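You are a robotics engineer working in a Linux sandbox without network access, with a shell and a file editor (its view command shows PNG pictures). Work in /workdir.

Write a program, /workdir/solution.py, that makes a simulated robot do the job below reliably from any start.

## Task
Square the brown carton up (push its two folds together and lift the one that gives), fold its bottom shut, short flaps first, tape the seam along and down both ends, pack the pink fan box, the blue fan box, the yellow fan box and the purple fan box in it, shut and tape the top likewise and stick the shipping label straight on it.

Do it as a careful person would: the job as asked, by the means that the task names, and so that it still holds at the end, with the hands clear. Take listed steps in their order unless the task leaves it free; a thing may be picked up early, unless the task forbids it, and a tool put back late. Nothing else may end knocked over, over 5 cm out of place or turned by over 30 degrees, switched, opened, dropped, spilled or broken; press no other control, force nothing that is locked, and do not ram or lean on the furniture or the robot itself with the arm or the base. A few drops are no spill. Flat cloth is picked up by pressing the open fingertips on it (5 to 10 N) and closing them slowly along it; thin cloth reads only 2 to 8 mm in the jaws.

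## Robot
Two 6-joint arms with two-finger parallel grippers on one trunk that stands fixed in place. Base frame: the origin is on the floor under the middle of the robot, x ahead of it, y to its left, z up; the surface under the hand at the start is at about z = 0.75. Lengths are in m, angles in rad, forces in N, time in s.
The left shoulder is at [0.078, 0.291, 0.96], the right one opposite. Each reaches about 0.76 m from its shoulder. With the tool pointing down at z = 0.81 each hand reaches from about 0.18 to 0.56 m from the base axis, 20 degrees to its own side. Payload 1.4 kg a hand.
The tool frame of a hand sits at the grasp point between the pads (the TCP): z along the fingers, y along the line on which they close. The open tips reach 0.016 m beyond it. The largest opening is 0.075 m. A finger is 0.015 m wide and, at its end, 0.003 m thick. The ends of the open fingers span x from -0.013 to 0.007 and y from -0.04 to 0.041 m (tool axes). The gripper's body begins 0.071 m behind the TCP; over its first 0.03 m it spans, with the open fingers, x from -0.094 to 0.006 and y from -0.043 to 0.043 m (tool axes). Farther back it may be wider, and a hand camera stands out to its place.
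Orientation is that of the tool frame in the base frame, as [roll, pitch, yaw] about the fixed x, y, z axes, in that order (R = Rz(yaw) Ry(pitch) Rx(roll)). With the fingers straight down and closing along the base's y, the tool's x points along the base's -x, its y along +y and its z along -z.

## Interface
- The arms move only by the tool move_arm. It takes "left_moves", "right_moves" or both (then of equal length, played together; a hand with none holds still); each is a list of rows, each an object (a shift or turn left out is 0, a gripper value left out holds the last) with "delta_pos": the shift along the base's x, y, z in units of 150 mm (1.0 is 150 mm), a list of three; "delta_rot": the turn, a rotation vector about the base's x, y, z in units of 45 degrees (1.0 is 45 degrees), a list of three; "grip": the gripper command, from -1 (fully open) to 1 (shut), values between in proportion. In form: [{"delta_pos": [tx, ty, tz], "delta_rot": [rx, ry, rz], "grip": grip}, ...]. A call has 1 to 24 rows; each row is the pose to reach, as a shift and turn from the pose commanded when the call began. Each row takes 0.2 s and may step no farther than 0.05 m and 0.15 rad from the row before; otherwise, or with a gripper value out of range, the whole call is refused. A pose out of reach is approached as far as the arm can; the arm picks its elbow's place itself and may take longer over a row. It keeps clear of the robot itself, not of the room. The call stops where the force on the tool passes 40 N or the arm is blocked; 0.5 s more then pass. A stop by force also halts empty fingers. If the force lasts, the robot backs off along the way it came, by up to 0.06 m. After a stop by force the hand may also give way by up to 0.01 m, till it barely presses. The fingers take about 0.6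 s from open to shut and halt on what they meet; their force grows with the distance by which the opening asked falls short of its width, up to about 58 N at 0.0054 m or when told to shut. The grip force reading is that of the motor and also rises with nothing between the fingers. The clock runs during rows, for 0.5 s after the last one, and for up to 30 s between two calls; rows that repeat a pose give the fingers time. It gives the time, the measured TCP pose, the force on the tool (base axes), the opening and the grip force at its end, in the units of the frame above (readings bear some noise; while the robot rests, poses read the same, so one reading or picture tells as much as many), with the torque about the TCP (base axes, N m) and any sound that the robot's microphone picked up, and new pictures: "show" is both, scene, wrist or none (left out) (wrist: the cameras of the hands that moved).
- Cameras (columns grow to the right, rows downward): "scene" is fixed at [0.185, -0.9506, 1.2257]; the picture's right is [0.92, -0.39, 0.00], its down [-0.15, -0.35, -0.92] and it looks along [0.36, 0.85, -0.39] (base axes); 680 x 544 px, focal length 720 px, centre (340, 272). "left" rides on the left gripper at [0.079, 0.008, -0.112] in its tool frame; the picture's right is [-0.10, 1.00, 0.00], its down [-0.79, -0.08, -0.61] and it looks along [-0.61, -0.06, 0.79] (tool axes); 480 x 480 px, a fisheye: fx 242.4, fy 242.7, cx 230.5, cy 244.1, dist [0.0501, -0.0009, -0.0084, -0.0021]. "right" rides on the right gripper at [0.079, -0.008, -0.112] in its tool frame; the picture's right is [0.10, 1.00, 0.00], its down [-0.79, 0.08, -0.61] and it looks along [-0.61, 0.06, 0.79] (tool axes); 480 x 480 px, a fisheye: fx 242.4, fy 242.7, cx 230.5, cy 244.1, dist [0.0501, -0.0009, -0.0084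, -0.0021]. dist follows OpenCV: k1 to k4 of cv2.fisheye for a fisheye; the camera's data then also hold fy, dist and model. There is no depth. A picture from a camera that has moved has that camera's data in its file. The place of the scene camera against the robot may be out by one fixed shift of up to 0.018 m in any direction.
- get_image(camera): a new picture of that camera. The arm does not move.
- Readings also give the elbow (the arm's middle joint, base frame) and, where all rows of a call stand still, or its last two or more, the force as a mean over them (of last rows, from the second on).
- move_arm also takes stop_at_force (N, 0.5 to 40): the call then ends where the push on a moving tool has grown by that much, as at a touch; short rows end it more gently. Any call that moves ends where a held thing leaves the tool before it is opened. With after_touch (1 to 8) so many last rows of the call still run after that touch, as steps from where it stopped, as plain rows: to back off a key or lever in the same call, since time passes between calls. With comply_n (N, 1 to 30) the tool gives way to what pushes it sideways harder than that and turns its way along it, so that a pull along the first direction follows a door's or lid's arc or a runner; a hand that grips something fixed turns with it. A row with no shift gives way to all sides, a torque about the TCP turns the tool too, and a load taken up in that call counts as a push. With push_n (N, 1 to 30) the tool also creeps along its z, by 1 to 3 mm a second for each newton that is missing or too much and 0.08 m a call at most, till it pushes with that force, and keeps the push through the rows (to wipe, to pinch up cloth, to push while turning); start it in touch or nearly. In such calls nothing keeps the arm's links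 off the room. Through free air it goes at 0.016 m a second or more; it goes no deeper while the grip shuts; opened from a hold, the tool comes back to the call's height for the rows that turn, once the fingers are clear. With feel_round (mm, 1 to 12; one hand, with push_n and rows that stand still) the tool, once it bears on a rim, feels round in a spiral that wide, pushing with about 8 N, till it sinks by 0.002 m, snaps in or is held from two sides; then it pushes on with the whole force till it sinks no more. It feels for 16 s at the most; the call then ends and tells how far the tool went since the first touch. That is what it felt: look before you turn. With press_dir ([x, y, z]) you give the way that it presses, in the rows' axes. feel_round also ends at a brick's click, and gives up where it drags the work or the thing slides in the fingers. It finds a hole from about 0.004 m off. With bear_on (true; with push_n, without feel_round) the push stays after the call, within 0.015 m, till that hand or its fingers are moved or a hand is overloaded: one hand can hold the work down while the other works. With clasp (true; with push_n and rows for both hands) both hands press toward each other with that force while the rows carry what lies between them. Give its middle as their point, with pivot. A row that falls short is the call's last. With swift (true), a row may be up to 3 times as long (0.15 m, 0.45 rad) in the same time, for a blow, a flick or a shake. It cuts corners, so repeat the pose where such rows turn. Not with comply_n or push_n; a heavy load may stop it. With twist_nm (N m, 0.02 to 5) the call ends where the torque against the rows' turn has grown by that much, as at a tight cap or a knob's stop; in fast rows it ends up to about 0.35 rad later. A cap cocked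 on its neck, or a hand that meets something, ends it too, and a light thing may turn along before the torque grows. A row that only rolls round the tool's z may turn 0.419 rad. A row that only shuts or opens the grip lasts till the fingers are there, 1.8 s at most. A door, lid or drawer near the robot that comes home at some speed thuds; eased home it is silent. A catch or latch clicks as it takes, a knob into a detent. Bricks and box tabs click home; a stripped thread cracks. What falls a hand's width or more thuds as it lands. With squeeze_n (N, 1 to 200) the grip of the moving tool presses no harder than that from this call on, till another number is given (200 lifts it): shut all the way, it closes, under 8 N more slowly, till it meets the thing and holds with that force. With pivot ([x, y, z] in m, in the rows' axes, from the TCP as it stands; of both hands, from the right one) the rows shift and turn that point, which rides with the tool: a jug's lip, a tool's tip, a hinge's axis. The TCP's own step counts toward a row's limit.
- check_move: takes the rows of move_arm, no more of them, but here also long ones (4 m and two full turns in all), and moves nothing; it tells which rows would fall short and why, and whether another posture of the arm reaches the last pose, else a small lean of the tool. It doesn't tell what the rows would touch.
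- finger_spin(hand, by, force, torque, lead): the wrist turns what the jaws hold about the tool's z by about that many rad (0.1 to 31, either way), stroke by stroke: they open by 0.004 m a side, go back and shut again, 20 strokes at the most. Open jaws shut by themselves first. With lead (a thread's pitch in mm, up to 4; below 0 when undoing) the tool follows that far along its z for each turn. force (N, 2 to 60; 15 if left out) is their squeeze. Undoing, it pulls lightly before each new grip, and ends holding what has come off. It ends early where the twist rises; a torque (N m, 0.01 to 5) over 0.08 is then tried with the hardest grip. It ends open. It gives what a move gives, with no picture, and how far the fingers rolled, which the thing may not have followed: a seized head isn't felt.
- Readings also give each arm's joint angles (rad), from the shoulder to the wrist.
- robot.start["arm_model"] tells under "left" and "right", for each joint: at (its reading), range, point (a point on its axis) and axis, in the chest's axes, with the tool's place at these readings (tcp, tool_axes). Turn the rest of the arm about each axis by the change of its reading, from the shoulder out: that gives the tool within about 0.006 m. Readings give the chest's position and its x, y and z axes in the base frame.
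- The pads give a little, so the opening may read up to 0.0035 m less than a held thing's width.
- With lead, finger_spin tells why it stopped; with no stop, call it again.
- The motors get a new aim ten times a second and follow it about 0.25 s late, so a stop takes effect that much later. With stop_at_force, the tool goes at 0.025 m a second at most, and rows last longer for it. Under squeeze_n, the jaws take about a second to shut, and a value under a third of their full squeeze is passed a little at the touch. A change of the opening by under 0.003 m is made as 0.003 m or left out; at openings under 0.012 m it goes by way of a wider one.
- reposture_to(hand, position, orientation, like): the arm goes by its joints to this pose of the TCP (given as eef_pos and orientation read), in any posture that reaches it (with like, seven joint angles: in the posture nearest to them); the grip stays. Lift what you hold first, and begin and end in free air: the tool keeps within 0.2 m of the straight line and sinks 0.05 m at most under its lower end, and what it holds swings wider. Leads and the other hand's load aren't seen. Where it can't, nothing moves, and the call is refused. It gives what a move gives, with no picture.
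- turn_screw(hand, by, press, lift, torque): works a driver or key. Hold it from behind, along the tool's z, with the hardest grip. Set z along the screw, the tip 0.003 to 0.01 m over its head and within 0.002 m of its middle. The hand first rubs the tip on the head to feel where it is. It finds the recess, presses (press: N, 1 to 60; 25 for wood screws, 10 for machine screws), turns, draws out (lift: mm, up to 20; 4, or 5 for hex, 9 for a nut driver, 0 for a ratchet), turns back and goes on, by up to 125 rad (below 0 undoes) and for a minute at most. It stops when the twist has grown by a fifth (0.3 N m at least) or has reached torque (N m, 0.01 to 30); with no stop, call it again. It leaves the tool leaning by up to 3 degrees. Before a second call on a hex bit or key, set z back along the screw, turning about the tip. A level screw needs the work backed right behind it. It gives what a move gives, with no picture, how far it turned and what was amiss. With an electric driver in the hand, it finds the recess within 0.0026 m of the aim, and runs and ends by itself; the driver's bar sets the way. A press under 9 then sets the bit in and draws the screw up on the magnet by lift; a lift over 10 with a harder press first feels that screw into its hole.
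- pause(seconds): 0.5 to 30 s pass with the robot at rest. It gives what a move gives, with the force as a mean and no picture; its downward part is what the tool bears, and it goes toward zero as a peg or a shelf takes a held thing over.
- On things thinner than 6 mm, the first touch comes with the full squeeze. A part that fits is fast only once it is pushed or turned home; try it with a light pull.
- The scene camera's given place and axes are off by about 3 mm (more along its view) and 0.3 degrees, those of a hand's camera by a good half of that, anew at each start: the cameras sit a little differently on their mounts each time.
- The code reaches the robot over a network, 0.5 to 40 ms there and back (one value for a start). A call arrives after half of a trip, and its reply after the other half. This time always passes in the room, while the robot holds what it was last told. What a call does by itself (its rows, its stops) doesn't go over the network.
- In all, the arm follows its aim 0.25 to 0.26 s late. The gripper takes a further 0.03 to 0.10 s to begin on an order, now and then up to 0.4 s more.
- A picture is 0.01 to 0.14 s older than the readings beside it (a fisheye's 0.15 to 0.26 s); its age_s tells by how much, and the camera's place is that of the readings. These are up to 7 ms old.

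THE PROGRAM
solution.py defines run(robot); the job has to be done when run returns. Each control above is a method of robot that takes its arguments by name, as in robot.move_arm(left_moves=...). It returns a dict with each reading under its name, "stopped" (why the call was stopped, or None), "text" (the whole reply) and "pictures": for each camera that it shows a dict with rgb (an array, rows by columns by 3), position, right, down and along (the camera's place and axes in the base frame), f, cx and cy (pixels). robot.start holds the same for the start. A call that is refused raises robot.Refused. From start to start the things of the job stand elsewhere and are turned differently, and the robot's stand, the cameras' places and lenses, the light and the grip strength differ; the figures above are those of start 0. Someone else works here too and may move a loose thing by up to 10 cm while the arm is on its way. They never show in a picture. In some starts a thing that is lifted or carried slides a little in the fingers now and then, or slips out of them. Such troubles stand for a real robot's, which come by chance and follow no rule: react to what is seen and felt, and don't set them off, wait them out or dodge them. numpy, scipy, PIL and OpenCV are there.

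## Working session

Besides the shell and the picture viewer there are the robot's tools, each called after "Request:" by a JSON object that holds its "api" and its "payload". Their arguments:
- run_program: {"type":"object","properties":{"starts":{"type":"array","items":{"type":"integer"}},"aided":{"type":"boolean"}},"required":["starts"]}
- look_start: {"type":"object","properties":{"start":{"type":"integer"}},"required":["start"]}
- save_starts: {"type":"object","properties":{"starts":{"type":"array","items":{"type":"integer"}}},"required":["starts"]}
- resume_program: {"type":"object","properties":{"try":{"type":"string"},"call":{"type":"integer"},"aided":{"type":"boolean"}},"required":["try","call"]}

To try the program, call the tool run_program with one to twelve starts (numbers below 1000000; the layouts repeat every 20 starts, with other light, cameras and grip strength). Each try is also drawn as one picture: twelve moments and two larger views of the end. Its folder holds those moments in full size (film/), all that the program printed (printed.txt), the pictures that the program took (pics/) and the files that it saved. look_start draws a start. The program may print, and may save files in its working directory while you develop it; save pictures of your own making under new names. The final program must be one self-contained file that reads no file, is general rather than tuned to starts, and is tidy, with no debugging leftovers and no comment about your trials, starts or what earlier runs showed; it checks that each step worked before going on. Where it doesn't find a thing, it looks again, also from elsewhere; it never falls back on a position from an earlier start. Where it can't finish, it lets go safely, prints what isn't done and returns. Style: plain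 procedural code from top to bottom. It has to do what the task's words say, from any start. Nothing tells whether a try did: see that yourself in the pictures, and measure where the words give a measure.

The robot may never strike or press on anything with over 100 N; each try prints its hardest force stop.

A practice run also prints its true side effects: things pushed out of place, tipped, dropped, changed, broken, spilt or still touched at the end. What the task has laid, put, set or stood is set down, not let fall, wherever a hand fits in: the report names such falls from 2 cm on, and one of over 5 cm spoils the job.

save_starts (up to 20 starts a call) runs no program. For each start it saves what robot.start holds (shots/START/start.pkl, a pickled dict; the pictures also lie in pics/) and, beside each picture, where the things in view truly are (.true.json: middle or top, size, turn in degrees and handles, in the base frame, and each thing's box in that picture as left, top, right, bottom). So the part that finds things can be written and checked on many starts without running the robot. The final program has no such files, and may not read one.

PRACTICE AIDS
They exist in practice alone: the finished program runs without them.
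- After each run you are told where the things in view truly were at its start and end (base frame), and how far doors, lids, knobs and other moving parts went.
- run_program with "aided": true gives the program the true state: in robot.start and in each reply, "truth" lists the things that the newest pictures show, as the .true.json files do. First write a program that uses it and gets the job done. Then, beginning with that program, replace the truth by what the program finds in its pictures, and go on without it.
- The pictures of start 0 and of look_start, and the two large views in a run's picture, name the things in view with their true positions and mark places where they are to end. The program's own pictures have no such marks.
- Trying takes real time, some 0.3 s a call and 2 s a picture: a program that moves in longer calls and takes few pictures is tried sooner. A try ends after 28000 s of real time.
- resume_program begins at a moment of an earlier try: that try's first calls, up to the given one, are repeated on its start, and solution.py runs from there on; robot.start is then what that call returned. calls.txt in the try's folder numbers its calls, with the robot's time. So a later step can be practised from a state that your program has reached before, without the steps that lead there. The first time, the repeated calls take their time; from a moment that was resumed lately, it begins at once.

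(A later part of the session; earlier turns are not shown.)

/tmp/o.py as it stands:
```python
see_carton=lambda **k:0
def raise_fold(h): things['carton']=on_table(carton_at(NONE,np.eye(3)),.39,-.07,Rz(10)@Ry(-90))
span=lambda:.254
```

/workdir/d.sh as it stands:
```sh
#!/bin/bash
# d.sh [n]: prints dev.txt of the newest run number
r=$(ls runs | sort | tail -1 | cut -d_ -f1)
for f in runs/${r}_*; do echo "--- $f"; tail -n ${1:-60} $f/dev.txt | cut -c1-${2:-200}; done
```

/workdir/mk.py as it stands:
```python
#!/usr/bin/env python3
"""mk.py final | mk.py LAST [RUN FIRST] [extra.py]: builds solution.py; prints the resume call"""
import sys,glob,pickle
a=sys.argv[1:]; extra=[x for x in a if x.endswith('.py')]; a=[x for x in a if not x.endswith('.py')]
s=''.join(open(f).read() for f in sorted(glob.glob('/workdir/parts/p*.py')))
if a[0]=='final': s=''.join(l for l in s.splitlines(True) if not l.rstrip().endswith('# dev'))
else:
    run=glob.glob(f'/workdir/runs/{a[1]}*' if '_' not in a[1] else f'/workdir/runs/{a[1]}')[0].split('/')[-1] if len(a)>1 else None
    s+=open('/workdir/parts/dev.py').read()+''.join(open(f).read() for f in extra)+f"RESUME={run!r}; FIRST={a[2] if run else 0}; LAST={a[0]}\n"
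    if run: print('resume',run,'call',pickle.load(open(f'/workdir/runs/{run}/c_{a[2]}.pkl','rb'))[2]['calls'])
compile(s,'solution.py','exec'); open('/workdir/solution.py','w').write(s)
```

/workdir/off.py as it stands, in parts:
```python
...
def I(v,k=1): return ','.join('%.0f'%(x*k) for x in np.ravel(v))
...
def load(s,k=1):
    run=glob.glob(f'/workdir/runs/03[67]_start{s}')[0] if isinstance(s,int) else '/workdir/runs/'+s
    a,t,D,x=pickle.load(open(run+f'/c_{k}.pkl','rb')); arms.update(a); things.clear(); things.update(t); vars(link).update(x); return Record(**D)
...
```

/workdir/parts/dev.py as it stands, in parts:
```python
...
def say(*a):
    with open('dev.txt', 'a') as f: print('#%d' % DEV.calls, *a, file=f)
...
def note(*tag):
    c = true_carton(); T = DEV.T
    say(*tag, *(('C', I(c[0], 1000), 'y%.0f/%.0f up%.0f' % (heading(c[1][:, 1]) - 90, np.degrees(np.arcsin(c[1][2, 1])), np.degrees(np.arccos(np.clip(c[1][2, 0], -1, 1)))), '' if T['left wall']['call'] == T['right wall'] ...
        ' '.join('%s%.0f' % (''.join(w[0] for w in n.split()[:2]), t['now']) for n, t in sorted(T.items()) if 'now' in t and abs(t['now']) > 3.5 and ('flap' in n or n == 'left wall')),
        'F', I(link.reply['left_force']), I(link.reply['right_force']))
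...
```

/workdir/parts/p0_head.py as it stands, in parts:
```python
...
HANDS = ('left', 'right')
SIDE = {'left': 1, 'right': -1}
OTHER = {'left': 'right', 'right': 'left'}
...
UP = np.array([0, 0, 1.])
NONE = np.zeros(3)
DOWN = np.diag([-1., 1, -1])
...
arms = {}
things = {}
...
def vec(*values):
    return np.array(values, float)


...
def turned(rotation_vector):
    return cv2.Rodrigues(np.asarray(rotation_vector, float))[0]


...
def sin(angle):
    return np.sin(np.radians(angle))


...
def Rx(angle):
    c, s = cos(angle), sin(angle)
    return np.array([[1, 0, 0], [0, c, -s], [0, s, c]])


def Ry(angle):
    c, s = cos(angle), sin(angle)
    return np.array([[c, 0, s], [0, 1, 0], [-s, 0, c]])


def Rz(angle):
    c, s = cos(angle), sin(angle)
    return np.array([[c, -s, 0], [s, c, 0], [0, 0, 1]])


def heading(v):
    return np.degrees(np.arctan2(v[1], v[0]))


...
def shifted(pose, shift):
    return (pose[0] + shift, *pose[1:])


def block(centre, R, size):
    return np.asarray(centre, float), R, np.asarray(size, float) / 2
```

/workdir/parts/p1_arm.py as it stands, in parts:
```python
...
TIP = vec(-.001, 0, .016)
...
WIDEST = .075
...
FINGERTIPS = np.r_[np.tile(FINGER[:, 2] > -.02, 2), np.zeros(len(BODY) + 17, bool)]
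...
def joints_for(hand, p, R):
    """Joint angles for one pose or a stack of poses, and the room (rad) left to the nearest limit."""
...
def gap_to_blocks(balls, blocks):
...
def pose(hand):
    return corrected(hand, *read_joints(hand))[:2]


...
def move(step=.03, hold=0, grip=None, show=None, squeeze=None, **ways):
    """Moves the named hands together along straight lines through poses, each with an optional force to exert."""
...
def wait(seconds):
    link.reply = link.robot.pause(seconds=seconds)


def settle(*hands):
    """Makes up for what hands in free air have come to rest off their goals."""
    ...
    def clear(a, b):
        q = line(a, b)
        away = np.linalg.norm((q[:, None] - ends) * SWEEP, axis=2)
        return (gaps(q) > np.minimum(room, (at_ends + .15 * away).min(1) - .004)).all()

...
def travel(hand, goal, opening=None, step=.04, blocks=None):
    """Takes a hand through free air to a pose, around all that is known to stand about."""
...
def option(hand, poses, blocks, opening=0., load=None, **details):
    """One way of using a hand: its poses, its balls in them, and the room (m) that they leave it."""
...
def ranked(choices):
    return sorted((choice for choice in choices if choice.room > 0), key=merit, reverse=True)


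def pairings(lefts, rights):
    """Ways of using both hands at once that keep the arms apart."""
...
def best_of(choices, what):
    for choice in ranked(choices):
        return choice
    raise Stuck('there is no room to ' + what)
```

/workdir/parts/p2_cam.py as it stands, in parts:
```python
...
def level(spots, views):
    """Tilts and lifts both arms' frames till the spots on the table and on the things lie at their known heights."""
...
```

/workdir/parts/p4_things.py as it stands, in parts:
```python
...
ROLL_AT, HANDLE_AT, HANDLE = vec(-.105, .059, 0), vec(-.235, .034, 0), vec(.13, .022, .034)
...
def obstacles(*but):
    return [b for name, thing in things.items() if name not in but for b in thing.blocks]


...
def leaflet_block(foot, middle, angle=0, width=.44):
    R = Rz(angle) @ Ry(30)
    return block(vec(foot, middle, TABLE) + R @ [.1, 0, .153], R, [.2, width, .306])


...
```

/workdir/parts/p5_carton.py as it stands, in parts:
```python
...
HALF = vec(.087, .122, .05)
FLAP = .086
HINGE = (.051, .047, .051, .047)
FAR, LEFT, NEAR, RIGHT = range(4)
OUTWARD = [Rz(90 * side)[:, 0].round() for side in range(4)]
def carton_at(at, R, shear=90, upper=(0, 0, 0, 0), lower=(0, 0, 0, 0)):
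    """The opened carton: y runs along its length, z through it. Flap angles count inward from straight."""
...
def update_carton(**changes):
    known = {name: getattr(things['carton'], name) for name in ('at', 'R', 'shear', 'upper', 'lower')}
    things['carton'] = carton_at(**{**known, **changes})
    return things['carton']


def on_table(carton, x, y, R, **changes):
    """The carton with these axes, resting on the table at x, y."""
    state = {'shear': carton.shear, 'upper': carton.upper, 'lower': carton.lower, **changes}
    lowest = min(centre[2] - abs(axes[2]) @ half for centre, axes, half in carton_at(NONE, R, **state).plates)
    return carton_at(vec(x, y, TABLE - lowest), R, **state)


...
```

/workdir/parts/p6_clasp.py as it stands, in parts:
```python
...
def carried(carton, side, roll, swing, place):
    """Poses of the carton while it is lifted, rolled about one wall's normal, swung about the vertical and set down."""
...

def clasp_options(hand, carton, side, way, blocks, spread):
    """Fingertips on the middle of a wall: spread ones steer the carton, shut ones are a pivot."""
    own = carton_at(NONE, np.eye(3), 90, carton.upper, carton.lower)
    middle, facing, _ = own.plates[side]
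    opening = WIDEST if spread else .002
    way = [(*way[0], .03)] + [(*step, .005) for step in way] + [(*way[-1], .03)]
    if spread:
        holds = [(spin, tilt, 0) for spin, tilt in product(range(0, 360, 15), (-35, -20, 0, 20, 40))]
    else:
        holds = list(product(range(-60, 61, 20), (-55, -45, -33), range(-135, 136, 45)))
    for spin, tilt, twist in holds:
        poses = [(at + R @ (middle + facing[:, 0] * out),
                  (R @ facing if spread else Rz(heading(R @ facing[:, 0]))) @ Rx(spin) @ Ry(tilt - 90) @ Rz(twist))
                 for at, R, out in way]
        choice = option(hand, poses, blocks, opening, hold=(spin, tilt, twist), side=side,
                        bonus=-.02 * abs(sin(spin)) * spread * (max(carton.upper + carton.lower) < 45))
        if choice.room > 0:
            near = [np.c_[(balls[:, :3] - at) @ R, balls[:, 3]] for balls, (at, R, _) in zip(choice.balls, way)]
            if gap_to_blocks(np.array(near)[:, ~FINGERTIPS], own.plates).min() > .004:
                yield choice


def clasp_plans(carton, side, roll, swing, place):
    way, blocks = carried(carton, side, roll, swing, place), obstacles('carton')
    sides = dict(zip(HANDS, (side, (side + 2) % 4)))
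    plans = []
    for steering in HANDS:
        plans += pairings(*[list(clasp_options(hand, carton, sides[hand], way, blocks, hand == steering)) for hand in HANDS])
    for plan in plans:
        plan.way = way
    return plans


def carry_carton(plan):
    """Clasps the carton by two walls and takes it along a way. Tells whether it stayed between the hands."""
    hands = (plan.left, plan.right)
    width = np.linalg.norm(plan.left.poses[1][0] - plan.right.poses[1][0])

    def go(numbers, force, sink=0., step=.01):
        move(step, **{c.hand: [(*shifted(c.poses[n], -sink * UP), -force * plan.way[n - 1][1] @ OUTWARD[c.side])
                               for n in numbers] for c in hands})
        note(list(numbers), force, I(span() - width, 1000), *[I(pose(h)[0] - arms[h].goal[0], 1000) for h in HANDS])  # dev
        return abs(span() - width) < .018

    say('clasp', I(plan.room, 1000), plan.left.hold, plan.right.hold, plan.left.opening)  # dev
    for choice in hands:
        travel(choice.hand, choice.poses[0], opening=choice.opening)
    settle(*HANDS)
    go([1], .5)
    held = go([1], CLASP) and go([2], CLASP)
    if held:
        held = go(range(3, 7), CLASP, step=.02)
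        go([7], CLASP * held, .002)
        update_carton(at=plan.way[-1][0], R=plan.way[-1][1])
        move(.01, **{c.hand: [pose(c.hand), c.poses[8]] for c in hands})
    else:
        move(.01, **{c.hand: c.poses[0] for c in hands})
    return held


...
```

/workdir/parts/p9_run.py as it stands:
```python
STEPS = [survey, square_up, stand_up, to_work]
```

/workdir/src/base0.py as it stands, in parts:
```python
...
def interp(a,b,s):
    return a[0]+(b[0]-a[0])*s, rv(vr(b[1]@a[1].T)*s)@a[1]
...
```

View /workdir/pics/a.png

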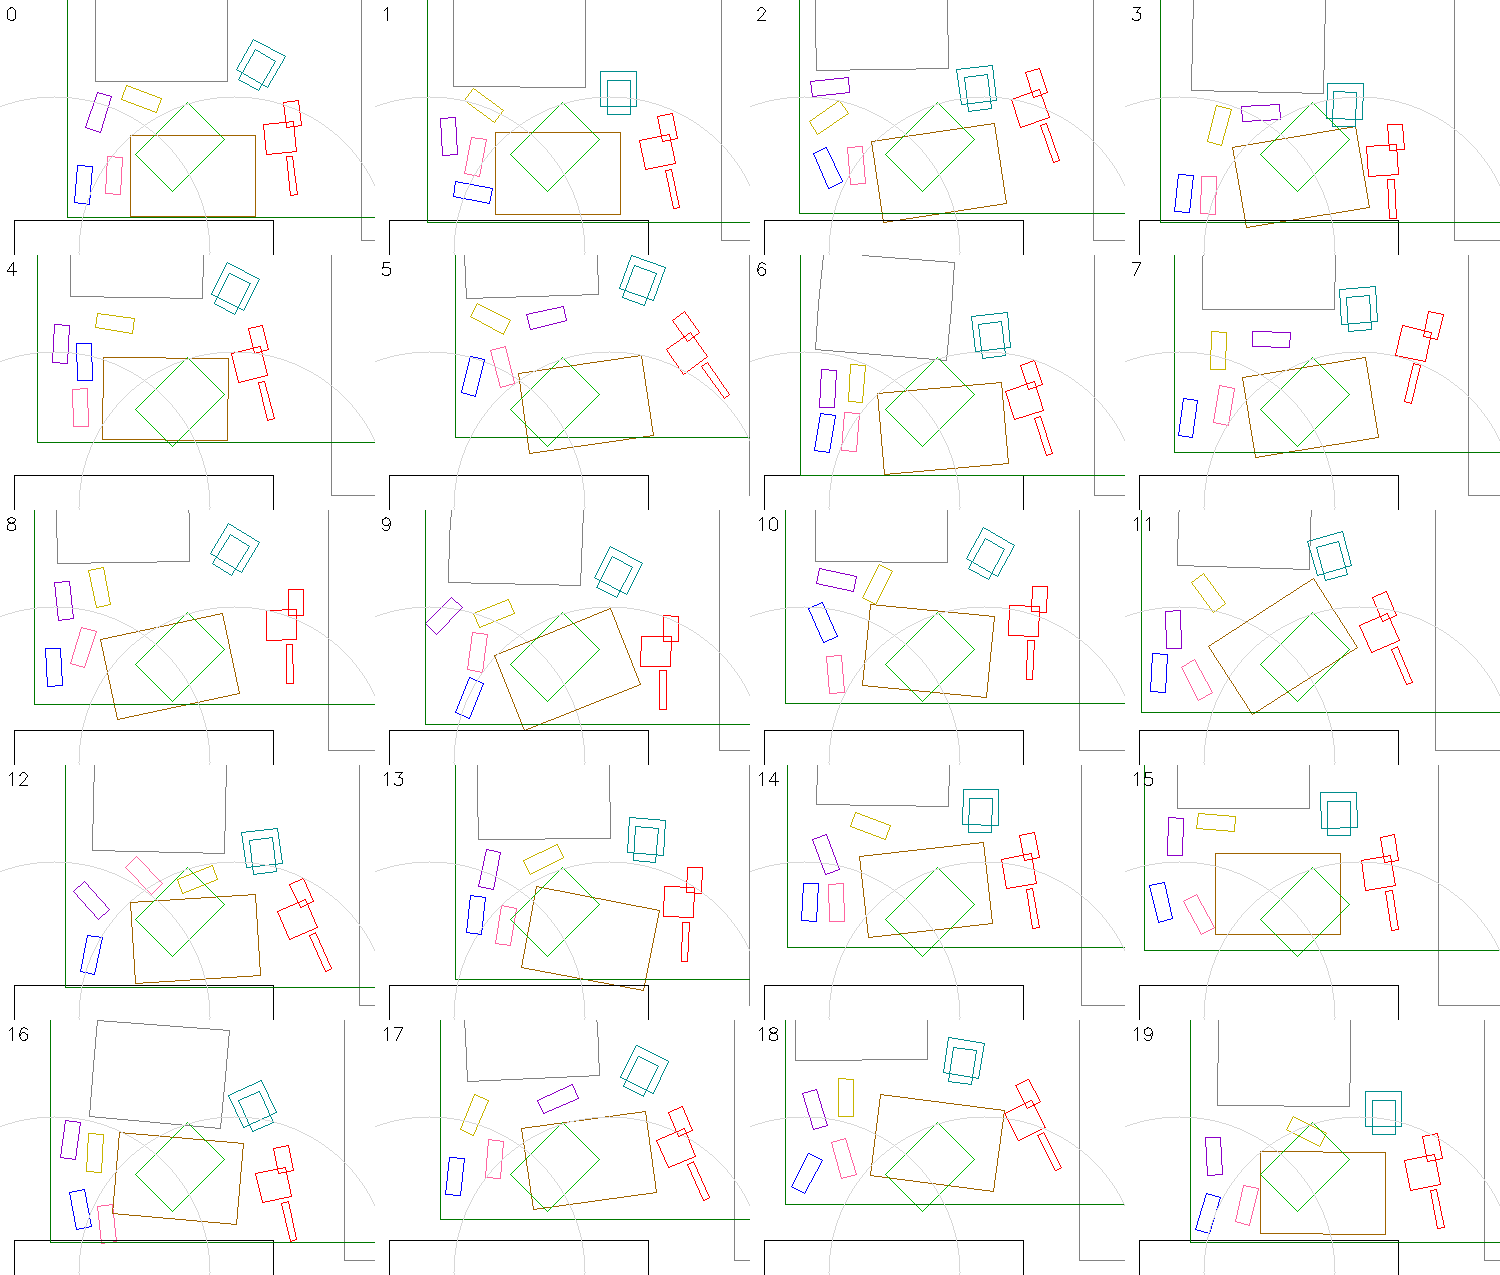

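```bash
cd /workdir && python3 - <<'E'
p='parts/p6_clasp.py'; s=open(p).read()
i=s.index('def clasp_options'); j=s.index('def carry_carton')
s=s[:i]+'''def clasp_options(hand, carton, side, offset, way, blocks, spread):
    """Fingertips on a wall: spread ones steer the carton, shut ones are a pivot."""
    own = carton_at(NONE, np.eye(3), 90, carton.upper, carton.lower)
    middle, facing, half = own.plates[side]
    opening = WIDEST if spread else .002
    at, R = [np.array(column) for column in zip(*(way[:1] + way + way[-1:]))]
    tips = at + R @ (middle + offset) + R @ facing[:, 0] * np.r_[.03, [.005] * len(way), .03][:, None]
    if spread:
        frames = R @ facing
        holds = [(spin, tilt, 0) for spin, tilt in product(range(0, 360, 15), (-45, -33, -20, 0, 20, 32, 43))
                 if (abs(offset @ facing) + abs(Rx(spin)[:, 1]) * .04 < half - .008)[1:].all()]
    else:
        frames = np.array([Rz(heading(normal)) for normal in R @ facing[:, 0]])
        holds = list(product(range(-60, 61, 30), (-55, -40), (-90, -45, 0, 45, 90)))
    axes = frames @ np.array([Rx(spin) @ Ry(tilt - 90) @ Rz(twist) for spin, tilt, twist in holds])[:, None]
    for n in np.flatnonzero(joints_for(hand, tips, axes)[1].min(1) > .08):
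        choice = option(hand, list(zip(tips, axes[n])), blocks, opening, side=side,
                        bonus=-.02 * abs(sin(holds[n][0])) * spread * (max(carton.upper + carton.lower) < 45))
        choice.hold = holds[n]  # dev
        if choice.room > 0:
            near = np.concatenate([(choice.balls[..., :3] - at[:, None]) @ R, choice.balls[..., 3:]], -1)
            if gap_to_blocks(near[:, ~FINGERTIPS], own.plates).min() > .004:
                yield choice


def clasp_plans(carton, side, roll, swing, place, offset=NONE):
    way, blocks = carried(carton, side, roll, swing, place), obstacles('carton')
    sides = dict(zip(HANDS, (side, (side + 2) % 4)))
    plans = []
    for hand in HANDS:
        steering = list(clasp_options(hand, carton, sides[hand], offset, way, blocks, True))
        pivots = list(clasp_options(OTHER[hand], carton, sides[OTHER[hand]], offset, way, blocks, False)) if steering else []
        plans += pairings(*(steering, pivots)[::SIDE[hand]])
    for plan in plans:
        plan.way = way
        plan.offset = offset  # dev
    return plans


'''+s[j:]
open(p,'w').write(s)
E
cat > t10.py <<'E'
from off import *
things.clear()
things['slab']=Record(blocks=[block([.5,.3,.77],np.eye(3),[.7,.4,.04]),block([.5,-.6,.78],np.eye(3),[.7,.36,.06]),leaflet_block(.6,0),block([.65,-.3,.79],np.eye(3),[.14,.14,.075])])
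def best(c,side,roll,swing,place):
    W=OUTWARD[(side+1)%4]
    P=ranked([p for u,v in product((-.035,0,.035),(-.02,0,.02)) for p in clasp_plans(c,side,roll,swing,place,W*u+UP*v)])
    if not P: return '-'
    p=P[0]; c=p.left if p.left.opening>.01 else p.right
    return '%s%s(%d,%d)'%(c.hand[0].upper(),I(p.room,1000),*c.hold[:2])
tube=carton_at(NONE,np.eye(3)); shut=carton_at(NONE,np.eye(3),upper=[90]*4)
for x,y in ((.41,-.15),(.41,-.05),(.35,-.15)):
  print('at',x,y)
  for name,c0,pre,side,roll,yaws in (('stand',tube,Ry(-90),LEFT,90,((0,0),(0,25),(25,25))),('A',shut,np.eye(3),LEFT,90,((45,25),(25,0),(25,25))),('B',shut,Ry(90),LEFT,90,((0,0),(0,25),(25,25),(25,0),(45,20))),
     ('A-',shut,np.eye(3),LEFT,-90,((45,25),(25,25),(25,45))),('B-',shut,Ry(-90),LEFT,-90,((0,0),(0,25),(25,25),(25,45))),
     ('xA',shut,np.eye(3),FAR,90,((45,45),(45,70),(70,90))),('xB',shut,Rx(90),FAR,90,((70,45),(70,70),(90,90),(90,70))),('xA-',shut,np.eye(3),FAR,-90,((45,70),(45,90))),('xB-',shut,Rx(-90),FAR,-90,((70,45),(70,70),(90,90),(90,70)))):
    print(' ',name,*['%d>%d:%s'%(a,b,best(on_table(c0,x,y,Rz(a)@pre),side,roll,b-a,vec(x,y))) for a,b in yaws])
E
time python3 t10.py
```

```text
at 0.41 -0.15
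  stand 0>0:L33(210,32) 0>25:L36(210,32) 25>25:L37(210,32)
  A 45>25:L3(165,43) 25>0:L31(120,32) 25>25:L32(120,43)
  B 0>0:- 0>25:L5(60,43) 25>25:L5(60,43) 25>0:- 45>20:-
  A- 45>25:L17(195,43) 25>25:L37(210,32) 25>45:L5(255,20)
  B- 0>0:- 0>25:- 25>25:L9(345,32) 25>45:L1(345,20)
  xA 45>45:R27(210,43) 45>70:L33(270,-45) 70>90:L39(105,32)
  xB 70>45:R21(315,32) 70>70:L14(180,-20) 90>90:R9(165,-45) 90>70:R26(165,-45)
  xA- 45>70:R26(120,32) 45>90:R20(165,43)
  xB- 70>45:- 70>70:R0(225,-33) 90>90:- 90>70:-
at 0.41 -0.05
  stand 0>0:L28(210,20) 0>25:L30(210,32) 25>25:L34(240,43)
  A 45>25:L20(150,43) 25>0:R17(75,-45) 25>25:L34(150,43)
  B 0>0:R20(165,-33) 0>25:- 25>25:- 25>0:R18(165,-45) 45>20:-
  A- 45>25:L40(240,43) 25>25:L34(240,43) 25>45:L10(240,43)
  B- 0>0:R11(240,-45) 0>25:R12(255,-45) 25>25:L8(345,32) 25>45:-
  xA 45>45:R36(210,43) 45>70:L18(270,-45) 70>90:L38(105,32)
  xB 70>45:R16(300,32) 70>70:R18(300,32) 90>90:R25(165,-33) 90>70:R29(315,32)
  xA- 45>70:R30(120,32) 45>90:R41(150,32)
  xB- 70>45:- 70>70:R27(30,32) 90>90:R11(240,-33) 90>70:-
at 0.35 -0.15
  stand 0>0:L39(225,32) 0>25:L36(225,20) 25>25:L28(240,32)
  A 45>25:L14(165,43) 25>0:L25(135,32) 25>25:L35(150,43)
  B 0>0:- 0>25:L5(60,43) 25>25:L5(60,43) 25>0:- 45>20:L6(60,43)
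  A- 45>25:L16(225,43) 25>25:L28(240,32) 25>45:L8(255,43)
  B- 0>0:- 0>25:- 25>25:L9(345,32) 25>45:-
  xA 45>45:- 45>70:L28(285,-45) 70>90:L30(120,20)
  xB 70>45:- 70>70:L24(195,-33) 90>90:R13(165,-45) 90>70:R22(165,-45)
  xA- 45>70:R20(300,-33) 45>90:R20(300,-33)
  xB- 70>45:L17(285,32) 70>70:R13(225,-45) 90>90:L9(330,32) 90>70:L9(330,32)
real	0m27.028s
user	0m27.042s
sys	0m0.080s
```

```bash
cd /workdir && python3 - <<'E'
p='parts/p6_clasp.py'; s=open(p).read()
s=s.replace("def clasp_plans(carton, side, roll, swing, place, offset=NONE):","def clasp_plans(carton, side, roll, swing, place):")
s=s.replace("""    for hand in HANDS:
        steering = list(""","""    for hand, along, through in product(HANDS, (0, -.035, .035), (0, -.02, .02)):
        offset = OUTWARD[side - 1] * along + UP * through
        steering = list(""")
s=s.replace("""        plan.offset = offset  # dev
""","")
s=s.replace("choice.hold = holds[n]  # dev","choice.hold = holds[n], I(offset, 1000)  # dev")
s=s.replace("""        choice = option(hand, list(zip(tips, axes[n])), blocks, opening, side=side,
                        bonus=-.02 * abs(sin(holds[n][0])) * spread * (max(carton.upper + carton.lower) < 45))""",
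"""        limp = spread and max(carton.upper + carton.lower) < 45
        choice = option(hand, list(zip(tips, axes[n])), blocks, opening, side=side,
                        bonus=-.015 * abs(sin(holds[n][0])) * limp - np.linalg.norm(offset) / 30)""")
open(p,'w').write(s)
E
./mk.py 3 040_start7 2; python3 dry.py "$(cat /tmp/o.py)" | grep -v "\] [05]" | cut -c1-150
```

```text
resume 040_start7 call 74
#74 == 2 stand_up t=169
#74 clasp 31 ((240, 20, 0), '35,0,0') ((30, -55, -90), '35,0,0') 0.075
#83 == 3 to_work t=187
#83 clasp 31 ((180, 32, 0), '35,0,20') ((60, -55, -90), '35,0,20') 0.075
#91 END t=201
```

Request:
{"api": "resume_program", "payload": {"try": "040_start7", "call": 74, "aided": true}}

```text
start 7: the program ran to its end; ended at 223 s after 30 calls; force stops 0; side effects: none; picture: runs/041_start7/film.png
truly, at the start (base frame, m): brown carton middle [0.376, -0.057, 0.752], turned -81.0 degrees; pink fan box middle [0.393, 0.149, 0.77], turned 171.0 degrees; brown carton inside top [0.332, -0.064, 0.838], turned -81.0 degrees; blue fan box middle [0.352, 0.269, 0.77], turned 172.0 degrees; yellow fan box middle [0.578, 0.168, 0.77], turned -1.0 degrees; purple fan box middle [0.614, -0.007, 0.77], turned -91.0 degrees; shipping label middle [0.702, -0.299, 0.825], turned -86.0 degrees; brown carton front bottom flap middle [0.283, -0.071, 0.752], turned to 0.0 degrees (shut 90.0, open 0.0); brown carton left bottom flap middle [0.281, -0.036, 0.759], turned to 0.0 degrees (shut 90.0, open 0.0); brown carton left wall middle [0.37, -0.022, 0.759], turned to 2.0 degrees (shut 90.0, open 0.0); brown carton back bottom flap middle [0.309, -0.239, 0.762], turned to 0.0 degrees (shut 90.0, open 0.0); brown carton back wall middle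 [0.402, -0.225, 0.762], turned to 178.0 degrees (shut 90.0, open 0.0); brown carton left top flap middle [0.459, -0.009, 0.759], turned to 0.0 degrees (shut 90.0, open 0.0); brown carton front top flap middle [0.468, -0.043, 0.752], turned to 0.0 degrees (shut 90.0, open 0.0); brown carton right bottom flap middle [0.318, -0.273, 0.755], turned to -0.0 degrees (shut 90.0, open 0.0); brown carton right wall middle [0.407, -0.26, 0.755], turned to 2.0 degrees (shut 90.0, open 0.0)
truly, at the end (base frame, m): brown carton middle [0.345, -0.182, 0.886], turned -45.0 degrees; blue fan box middle [0.352, 0.269, 0.77], turned 172.0 degrees; purple fan box middle [0.614, -0.007, 0.77], turned -91.0 degrees; shipping label middle [0.702, -0.299, 0.825], turned -86.0 degrees; brown carton left bottom flap middle [0.321, -0.034, 0.976], turned to -0.0 degrees (shut 90.0, open 0.0); brown carton right bottom flap middle [0.492, -0.207, 0.976], turned to -0.0 degrees (shut 90.0, open 0.0); brown carton left wall middle [0.321, -0.034, 0.886], turned to 89.9 degrees (shut 90.0, open 0.0); brown carton right wall middle [0.492, -0.207, 0.886], turned to 89.9 degrees (shut 90.0, open 0.0); brown carton front bottom flap middle [0.345, -0.182, 0.98], turned to 0.1 degrees (shut 90.0, open 0.0); brown carton back bottom flap middle [0.469, -0.06, 0.98], turned to 0.0 degrees (shut 90.0, open 0.0); brown carton left top flap middle [0.322, -0.034, 0.797], turned to 1.2 degrees (shut 90.0, open 0.0); brown carton back wall middle [0.469, -0.06, 0.886], turned to 90.1 degrees (shut 90.0, open 0.0); brown carton right top flap middle [0.492, -0.207, 0.797], turned to -0.0 degrees (shut 90.0, open 0.0); brown carton front top flap middle [0.345, -0.181, 0.793], turned to 0.4 degrees (shut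 90.0, open 0.0); brown carton back top flap middle [0.469, -0.06, 0.793], turned to -0.0 degrees (shut 90.0, open 0.0); red tape gun middle [0.558, -0.481, 0.779], turned -12.0 degrees
truly, parts that move: brown carton front bottom flap turns from 90 (shut) to 0 (open) degrees: 0 at the start, 0 to 0.1 on the way, 0.1 at the end; brown carton left bottom flap turns from 90 (shut) to 0 (open) degrees: 0 at the start, 0 to 0 on the way, -0 at the end; brown carton left wall turns from 90 (shut) to 0 (open) degrees: 2 at the start, 2 to 135 on the way, 89.9 at the end; brown carton back bottom flap turns from 90 (shut) to 0 (open) degrees: 0 at the start, 0 to 0 on the way, 0 at the end; brown carton back wall turns from 90 (shut) to 0 (open) degrees: 178 at the start, 45 to 178 on the way, 90.1 at the end; brown carton left top flap turns from 90 (shut) to 0 (open) degrees: 0 at the start, 0 to 2.4 on the way, 1.2 at the end; brown carton front top flap turns from 90 (shut) to 0 (open) degrees: 0 at the start, 0 to 0.4 on the way, 0.4 at the end; brown carton right bottom flap turns from 90 (shut) to 0 (open) degrees: -0 at the start, -0 to -0 on the way, -0 at the end
```

```bash
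cd /workdir && ./d.sh 24
```

```text
--- runs/041_start7
#74 == 2 stand_up t=169
#74 clasp 31 ((240, 20, 0), '35,0,0') ((30, -55, -90), '35,0,0') 0.075
#80 [1] 0.5 -4 -1,-1,3 -3,3,-3 C 388,-72,838 y10/0 up90  lw85 F -0,1,0 -2,0,-1
#81 [1] 5.0 -3 -2,-2,4 1,1,-2 C 387,-74,838 y12/0 up90  lw86 F -2,5,-1 2,-6,0
#82 [2] 5.0 -2 -6,-0,-9 -3,2,-6 C 383,-72,929 y11/-2 up91  lw84 F -2,4,-3 1,-4,-2
#83 [3, 4, 5, 6] 5.0 -3 1,-2,5 -3,0,-6 C 408,-119,942 y26/0 up178  lw87 F -3,5,1 -1,-4,-2
#84 [7] 5.0 -2 2,-2,6 -1,-1,-3 C 408,-120,893 y26/0 up179  lw88 F -1,3,-1 2,-5,-1
#89 seen 408,-122,887 y26 s89 0,0,0,0 0.97 C 409,-119,886 y26/0 up180  lw87 F 0,-0,-1 0,-1,0
#89 == 3 to_work t=197
#89 clasp 31 ((180, 32, 0), '35,0,20') ((60, -55, -90), '35,0,20') 0.075
#95 [1] 0.5 1 -1,-1,1 1,-1,-3 C 410,-120,886 y26/0 up180  lw87 F -1,1,0 1,-1,-1
#96 [1] 5.0 -0 -1,-2,1 0,-1,-2 C 410,-121,887 y26/0 up180  lw89 F -2,3,0 3,-4,-1
#97 [2] 5.0 -0 -3,-1,-5 -2,-0,-7 C 408,-121,932 y26/-0 up180  lw89 F -4,4,-3 1,-4,-0
#98 [3, 4, 5, 6] 5.0 -2 2,-1,-2 -3,-3,-5 C 412,-120,934 y44/-0 up179  lw90 F -3,2,-2 -0,-2,-1
#99 [7] 5.0 -1 1,-2,4 -1,-3,-1 C 412,-120,887 y45/0 up180  lw90 F -3,3,0 2,-3,0
#104 seen 413,-119,887 y45 s91 0,0,0,0 0.98 C 411,-120,886 y45/0 up180  lw90 F 0,0,0 0,-1,0
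#104 END t=223
```

```bash
cd /workdir && cat > parts/p7_flaps.py <<'E'


# ---------------------------------------------------------------- the flaps

CREASE = (.2, .11, .2, .11)
SPRING_BACK = 45


def folding_pose(side, angle, along, lean, pitch, twist, depth):
    """Fingertips on the outside of an upper flap that stands at this angle, with the force that its crease takes."""
    carton = things['carton']
    middle, facing, _ = carton.plates[side]
    flap, finger = Ry(-angle), Ry(-max(angle, -lean))
    tip = vec(0, along, HINGE[side]) + flap[:, 2] * FLAP + finger @ [.005, 0, -depth]
    force = CREASE[side] / (FLAP - depth) * np.clip((angle - carton.upper[side]) / SPRING_BACK, 0, 1)
    return middle + facing @ tip, facing @ Ry(lean) @ Rx(pitch) @ Rz(twist) @ DOWN, -force * facing @ flap[:, 0]


def folding_options(hand, side, end, places, leans, pitches, twists, moving):
    """Ways to fold an upper flap inward up to an angle. They start above its edge."""
    carton = things['carton']
    blocks = obstacles('carton') + [carton.plates[4 + 2 * n] for n in range(4) if n not in moving]
    angles = np.r_[carton.upper[side] - 14, np.linspace(carton.upper[side], end, 7)]
    for along, lean, pitch, twist in product(places, leans, pitches, twists):
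        poses = [folding_pose(side, angle, along, np.interp(angle, [20, min(end, 110)], lean), pitch, twist,
                              np.interp(angle, [30, 110], [.025, .04])) for angle in angles]
        poses.insert(0, shifted(poses[0], -.04 * poses[0][1][:, 2]))
        choice = option(hand, poses, blocks, along=along, pitch=pitch, bonus=-abs(along) / 20)
        choice.hold = along, lean, pitch, twist  # dev
        yield choice


def fold(*choices):
    for choice in choices:
        say('fold', choice.hand, choice.hold, I(choice.room, 1000))  # dev
        travel(choice.hand, choice.poses[0], opening=.002)
    move(.015, **{choice.hand: choice.poses[1] for choice in choices})
    settle(*[choice.hand for choice in choices])
    for n in range(2, 8):  # dev
        move(.012, **{choice.hand: choice.poses[n] for choice in choices}); lag(n)  # dev
    move(.012, **{choice.hand: choice.poses[8:] for choice in choices})
    lag('end')  # dev


def set_flaps(angles):
    update_carton(upper=[angles.get(side, angle) for side, angle in enumerate(things['carton'].upper)])


def fold_short_flaps(end):
    """Folds both short flaps in at once, so that the carton stays put, and so far that they spring back to level."""
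    plan = best_of(pairings(*[folding_options(hand, side, end, np.arange(-.04, .041, .01), ((20, 0), (20, 8)),
                                              range(-24, 25, 6), (90, -90), (LEFT, RIGHT))
                              for hand, side in zip(HANDS, (LEFT, RIGHT))]), 'fold the short flaps')
    fold(plan.left, plan.right)
    wait(10)
    lag('dwelt')  # dev
    move(.015, **{c.hand: [c.poses[-2][:2], shifted(c.poses[-2][:2], .13 * UP)] for c in (plan.left, plan.right)})
    set_flaps({LEFT: 90, RIGHT: 90})
    lag('out')  # dev


def long_flap_plan():
    far = folding_options('left', FAR, 90, (.02, .035, .05), ((25, 15), (15, 12)), (-30, -40, -50), (-90,), (FAR, NEAR))
    near = folding_options('right', NEAR, 90, (.01, .025, .04), ((35, 35), (25, 25)), (0, -15, -30), (180, 150), (FAR, NEAR))
    return best_of(pairings(far, near), 'fold the long flaps')


def straddle(plan):
    """The left hand, which holds the far flap, spreads its fingers over the seam and frees the right hand."""
    carton = things['carton']
    R = carton.R @ Rx(plan.left.pitch) @ Rz(-90) @ DOWN
    finger = carton.at + carton.R @ [WIDEST / 2, plan.left.along, HINGE[FAR] + .005]
    tipped = turned(carton.R[:, 1] * .25) @ R
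    move(.012, grip={'left': WIDEST}, hold=2, left=(finger - tipped[:, 1] * WIDEST / 2, tipped, -4 * UP))
    lag('spread')  # dev
    move(.012, left=(finger - R[:, 1] * WIDEST / 2, R, -11 * UP))
    lag('straddle')  # dev
    move(.015, right=[plan.right.poses[-1][:2], shifted(plan.right.poses[-1][:2], carton.R @ [-.03, -.03, .05])])
    set_flaps({FAR: 90, NEAR: 90})
    lag('alone')  # dev


def fold_long_flaps():
    plan = long_flap_plan()
    fold(plan.left, plan.right)
    straddle(plan)


def short_bottom():
    fold_short_flaps(140)
    see_carton(flaps=(FAR, NEAR), shears=True)
E
cat >> parts/dev.py <<'E'
def lag(*tag): note(*tag, *['d' + I(things['carton'].R.T @ (pose(h)[0] - arms[h].goal[0]), 1000) for h in HANDS])
E
echo "STEPS = [survey, square_up, stand_up, to_work, short_bottom, fold_long_flaps]" > parts/p9_run.py
./mk.py 5 041_start7 4; python3 dry.py "$(cat /tmp/o.py)" | grep  "fold\|FAIL\|END" | cut -c1-150
```

```text
resume 041_start7 call 104
#104 FAIL Stuck there is no room to fold the short flaps short_bottom:1286 fold_short_flaps:1247 best_of:458
```

```bash
cd /workdir && cat > t10.py <<'E'
from off import *
load('041_start7',4)
for end in (120,140):
 for hand, side in zip(HANDS, (LEFT, RIGHT)):
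  for tw in (90,-90,60,-60,120,-120,0,30,-30,180,150,-150):
    O=sorted(folding_options(hand, side, end, np.arange(-.04, .041, .01), ((20, 0), (20, 8)),range(-30, 31, 6), (tw,), (LEFT, RIGHT)),key=lambda c:-c.room)
    print(hand[0],tw,I(O[0].room,1000),I(O[0].hold[0],1000),O[0].hold[1][1],O[0].hold[2],end=' | ')
  print()
E
python3 t10.py
```

```text
l 90 20 -40 8 -6 | l -90 20 40 8 6 | l 60 17 -40 8 -12 | l -60 -0 40 8 30 | l 120 18 -40 8 -6 | l -120 18 40 8 6 | l 0 -77 40 8 -30 | l 30 -7 40 8 -30 | l -30 -42 -40 8 30 | l 180 15 40 8 30 | l 150 20 40 8 30 | l -150 19 40 8 18 | 
r 90 -28 -40 0 30 | r -90 -49 -40 8 24 | r 60 -37 20 0 30 | r -60 -1 40 8 30 | r 120 -16 -40 0 30 | r -120 -122 -40 8 24 | r 0 -19 -40 0 30 | r 30 -32 -40 0 30 | r -30 -7 -30 0 30 | r 180 -23 40 0 30 | r 150 -5 -30 0 30 | r -150 -93 40 0 30 | 
l 90 9 -40 8 -12 | l -90 10 40 0 12 | l 60 12 -40 8 -12 | l -60 -0 40 8 30 | l 120 17 -40 8 -12 | l -120 18 40 8 12 | l 0 -77 40 8 -30 | l 30 -7 40 8 -30 | l -30 -42 -40 8 30 | l 180 15 40 8 30 | l 150 20 40 8 30 | l -150 19 40 8 18 | 
r 90 -28 -40 0 30 | r -90 -49 -40 8 24 | r 60 -37 20 0 30 | r -60 -1 40 0 30 | r 120 -16 -40 0 30 | r -120 -122 -40 8 24 | r 0 -19 -40 0 30 | r 30 -32 -40 0 30 | r -30 -7 -30 0 30 | r 180 -23 40 0 30 | r 150 -5 -30 0 30 | r -150 -93 40 0 30 | 
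```

```bash
cd /workdir && cat > parts/p8_tape.py <<'E'


# ---------------------------------------------------------------- the tape gun

ROLLER = .0125
GUN_BALLS = np.array([(x, y, z, .013) for x, y in ((0, 0), (-.012, .015), (-.04, 0), (-.07, 0)) for z in (-.016, .016)]
                     + [(*(ROLL_AT + .027 * Rz(angle)[:, 0]), .03) for angle in range(0, 360, 60)]
                     + [(x, .034, 0, .017) for x in (-.22, -.255, -.29)])


def load_of(grasp, balls, weight, centre):
    """A thing as the hand bears it, from the hand's pose in the thing's own axes."""
    p, R = grasp
    return Record(grasp=grasp, balls=np.c_[(balls[:, :3] - p) @ R, balls[:, 3]], weight=weight, centre=(centre - p) @ R,
                  point=-p @ R)


def holding(load, at, R):
    """The pose of a hand whose load has this pose."""
    return at + R @ load.grasp[0], R @ load.grasp[1]


def gun_load(lean, turn):
    R = Ry(-lean) @ Rz(turn) @ DOWN
    return load_of((vec(-.187, .034, -.004) + R @ TIP, R), GUN_BALLS, 4.3, vec(-.12, .05, 0))


def gun_over(carton, y, z, slope, x=0.):
    """The gun with its roller y along the seam and z over the shut flaps, and its handle rising at a slope."""
    return carton.at + carton.R @ [x, y, HINGE[FAR] + .002 + z], carton.R @ Rz(-90) @ Ry(slope) @ Rx(90)


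END = HALF[1] + .002 + ROLLER
TAPE_WAY = ((-END - .02, -.045, 87), (-END, .035, 80), (-END + .03, ROLLER, 65), (0, ROLLER, 55), (END - .03, ROLLER, 45),
            (END, -.045, 36), (END + .06, -.02, 45))
E
cat > t10.py <<'E'
from off import *
load('041_start7',4)
for n in list(things):
    if n!='carton': things.pop(n)
c0=things['carton']
def mx(O): return I(max([c.room for c in O]+[-.099]),1000)
for name,st in (('bottom',dict(upper=[0]*4,lower=[0]*4)),('top',dict(upper=[-45,0,-45,0],lower=[90]*4))):
  for x,y in ((.36,-.1),(.36,-.18),(.41,-.1),(.41,-.18),(.45,-.14)):
    print(name,x,y,end=': ')
    for yaw in (15,25,35,45):
        c=things['carton']=on_table(c0,x,y,Rz(yaw),shear=90,**st)
        sh=[mx(folding_options(hand, side, 140 if name=='bottom' else 122, np.arange(-.04, .041, .02), ((20, 4),(8,4)),range(-24, 25, 8), (90,-90,120,-120,60,-60), (LEFT, RIGHT))) for hand, side in zip(HANDS, (LEFT, RIGHT))]
        tp=[mx([option('right',[holding(gun_load(l,180),*gun_over(c,*w)) for w in TAPE_WAY],[],.022,gun_load(l,180))]) for l in (10,20,30)]
        set_flaps({LEFT:90,RIGHT:90})
        try: lg=I(long_flap_plan().room,1000)
        except Stuck: lg='-'
        print('y%d'%yaw,'S',*sh,'L',lg,'T',*tp,end=' | ')
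    print()
E
time python3 t10.py
```

```text
bottom 0.36 -0.1: y15 S 13 0 L 8 T 26 -30 -99 | y25 S 13 0 L 8 T 34 27 -34 | y35 S 13 0 L 8 T -1 6 12 | y45 S 13 -1 L 8 T -27 -29 -23 | 
bottom 0.36 -0.18: y15 S 13 0 L 7 T 29 23 -31 | y25 S 13 0 L 8 T 32 28 30 | y35 S 12 -0 L 8 T -3 0 4 | y45 S 12 -1 L 8 T -35 -41 -31 | 
bottom 0.41 -0.1: y15 S 13 0 L 1 T 37 -18 -95 | y25 S 13 0 L 8 T 48 38 -20 | y35 S 13 -2 L 8 T 40 41 41 | y45 S 13 -2 L 8 T 16 13 15 | 
bottom 0.41 -0.18: y15 S 6 0 L - T 42 33 -3 | y25 S 4 -1 L 6 T 52 42 36 | y35 S 5 -2 L 8 T 40 42 43 | y45 S 3 -2 L 8 T 17 14 15 | 
bottom 0.45 -0.14: y15 S 0 0 L - T 49 27 -47 | y25 S 12 -0 L 1 T 61 49 29 | y35 S 5 -2 L 8 T 70 62 51 | y45 S 6 -2 L 8 T 51 45 39 | 
top 0.36 -0.1: y15 S 47 40 L 8 T 20 13 -62 | y25 S 47 36 L 8 T 18 27 12 | y35 S 47 36 L 8 T -1 6 11 | y45 S 47 33 L 8 T -27 -29 -23 | 
top 0.36 -0.18: y15 S 41 36 L 8 T 20 23 28 | y25 S 41 36 L 8 T 18 28 30 | y35 S 41 35 L 8 T -3 0 4 | y45 S 41 28 L 8 T -35 -41 -31 | 
top 0.41 -0.1: y15 S 45 36 L 0 T 37 22 -53 | y25 S 47 36 L 8 T 31 35 27 | y35 S 47 30 L 8 T 20 32 41 | y45 S 47 25 L 8 T 16 13 15 | 
top 0.41 -0.18: y15 S 36 36 L - T 42 33 31 | y25 S 29 33 L 8 T 31 35 36 | y35 S 22 28 L 8 T 20 32 43 | y45 S 28 25 L 8 T 17 14 15 | 
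top 0.45 -0.14: y15 S 36 36 L - T 49 38 -3 | y25 S 39 28 L 1 T 61 49 42 | y35 S 34 25 L 8 T 45 43 50 | y45 S 32 12 L 8 T 35 36 47 | 
real	0m32.399s
user	0m32.510s
sys	0m0.067s
```

```bash
cd /workdir && python3 - <<'E'
p='parts/p7_flaps.py'; s=open(p).read()
i=s.index('def folding_options'); j=s.index('def fold(')
s=s[:i]+'''def folding_option(hand, side, end, along, leans, pitches, twist, blocks):
    """A way to fold an upper flap inward up to an angle. It starts above the flap's edge."""
    start = things['carton'].upper[side]
    poses = [folding_pose(side, angle, along, *[np.interp(angle, [20, min(end, 110)], pair) for pair in (leans, pitches)],
                          twist, np.interp(angle, [30, 110], [.025, .04])) for angle in np.r_[start - 14, np.linspace(start, end, 7)]]
    poses.insert(0, shifted(poses[0], -.04 * poses[0][1][:, 2]))
    return option(hand, poses, blocks, along=along, pitch=pitches[1], bonus=-abs(along) / 20,
                  hold=(along, leans, pitches, twist),  # dev
                  )


def short_flap_options(hand, end):
    side, carton = LEFT if hand == 'left' else RIGHT, things['carton']
    blocks = obstacles('carton') + [carton.plates[4 + 2 * n] for n in (FAR, NEAR)]
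    for along, lean, first, last, twist in product((.04, .02), (20, 10), (8, 25), (0, 8, 16), (-90, -115)):
        s = SIDE[hand]
        choice = folding_option(hand, side, end, s * along, (lean, 5), (s * first, s * last), s * twist, blocks)
        yield choice
        yield folding_option(hand, side, end, s * along, (lean, 5), (-s * first, -s * last), s * twist, blocks)
        yield folding_option(hand, side, end, s * along, (lean, 5), (-s * first, s * last), s * twist, blocks)


'''+s[j:]
i=s.index("    plan = best_of(pairings(*[folding_options"); j=s.index("    fold(plan.left, plan.right)\n    wait")
s=s[:i]+"    plan = best_of(pairings(*[short_flap_options(hand, end) for hand in HANDS]), 'fold the short flaps')\n"+s[j:]
i=s.index("    far = folding_options"); j=s.index("    return best_of(pairings(far")
s=s[:i]+'''    blocks = obstacles('carton')
    far = [folding_option('left', FAR, 90, along, (lean, 12), (pitch, -45), -90, blocks)
           for along, lean, pitch in product((.02, .035, .05), (25, 15, 8), (-30, -45, -55))]
    near = [folding_option('right', NEAR, 90, along, (lean, lean), (pitch, pitch), twist, blocks)
            for along, lean, pitch, twist in product((.01, .025, .04), (35, 25), (0, -15, -30), (180, 150))]
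'''+s[j:]
open(p,'w').write(s)
E
cat > t10.py <<'E'
from off import *
load('041_start7',4)
for n in list(things):
    if n!='carton': things.pop(n)
c0=things['carton']
for x,y in ((.36,-.14),(.41,-.1),(.41,-.18),(.45,-.14)):
    c=things['carton']=on_table(c0,x,y,Rz(27),shear=90)
    for h in HANDS:
        o=max(short_flap_options(h,138),key=lambda c:c.room); print(I(o.room,1000),o.hold,end=' ')
    p=long_flap_plan(); print('L',I(p.room,1000),p.left.hold,p.right.hold)
E
time python3 t10.py
```

```text
13 (0.04, (20, 5), (8, 16), -90) 12 (-0.04, (20, 5), (25, -8), 90) L 35 (0.02, (25, 12), (-45, -45), -90) (0.01, (35, 35), (0, 0), 150)
12 (0.04, (20, 5), (8, 8), -90) 4 (-0.02, (20, 5), (25, 0), 90) L 35 (0.02, (25, 12), (-55, -45), -90) (0.01, (35, 35), (0, 0), 150)
-10 (0.04, (20, 5), (-25, -16), -90) 5 (-0.04, (10, 5), (25, -8), 115) L 33 (0.02, (25, 12), (-55, -45), -90) (0.01, (35, 35), (0, 0), 150)
1 (0.04, (20, 5), (-8, -16), -90) 3 (-0.04, (10, 5), (25, 0), 90) L 33 (0.02, (8, 12), (-55, -45), -90) (0.01, (35, 35), (0, 0), 150)
real	0m2.268s
user	0m2.129s
sys	0m0.061s
```

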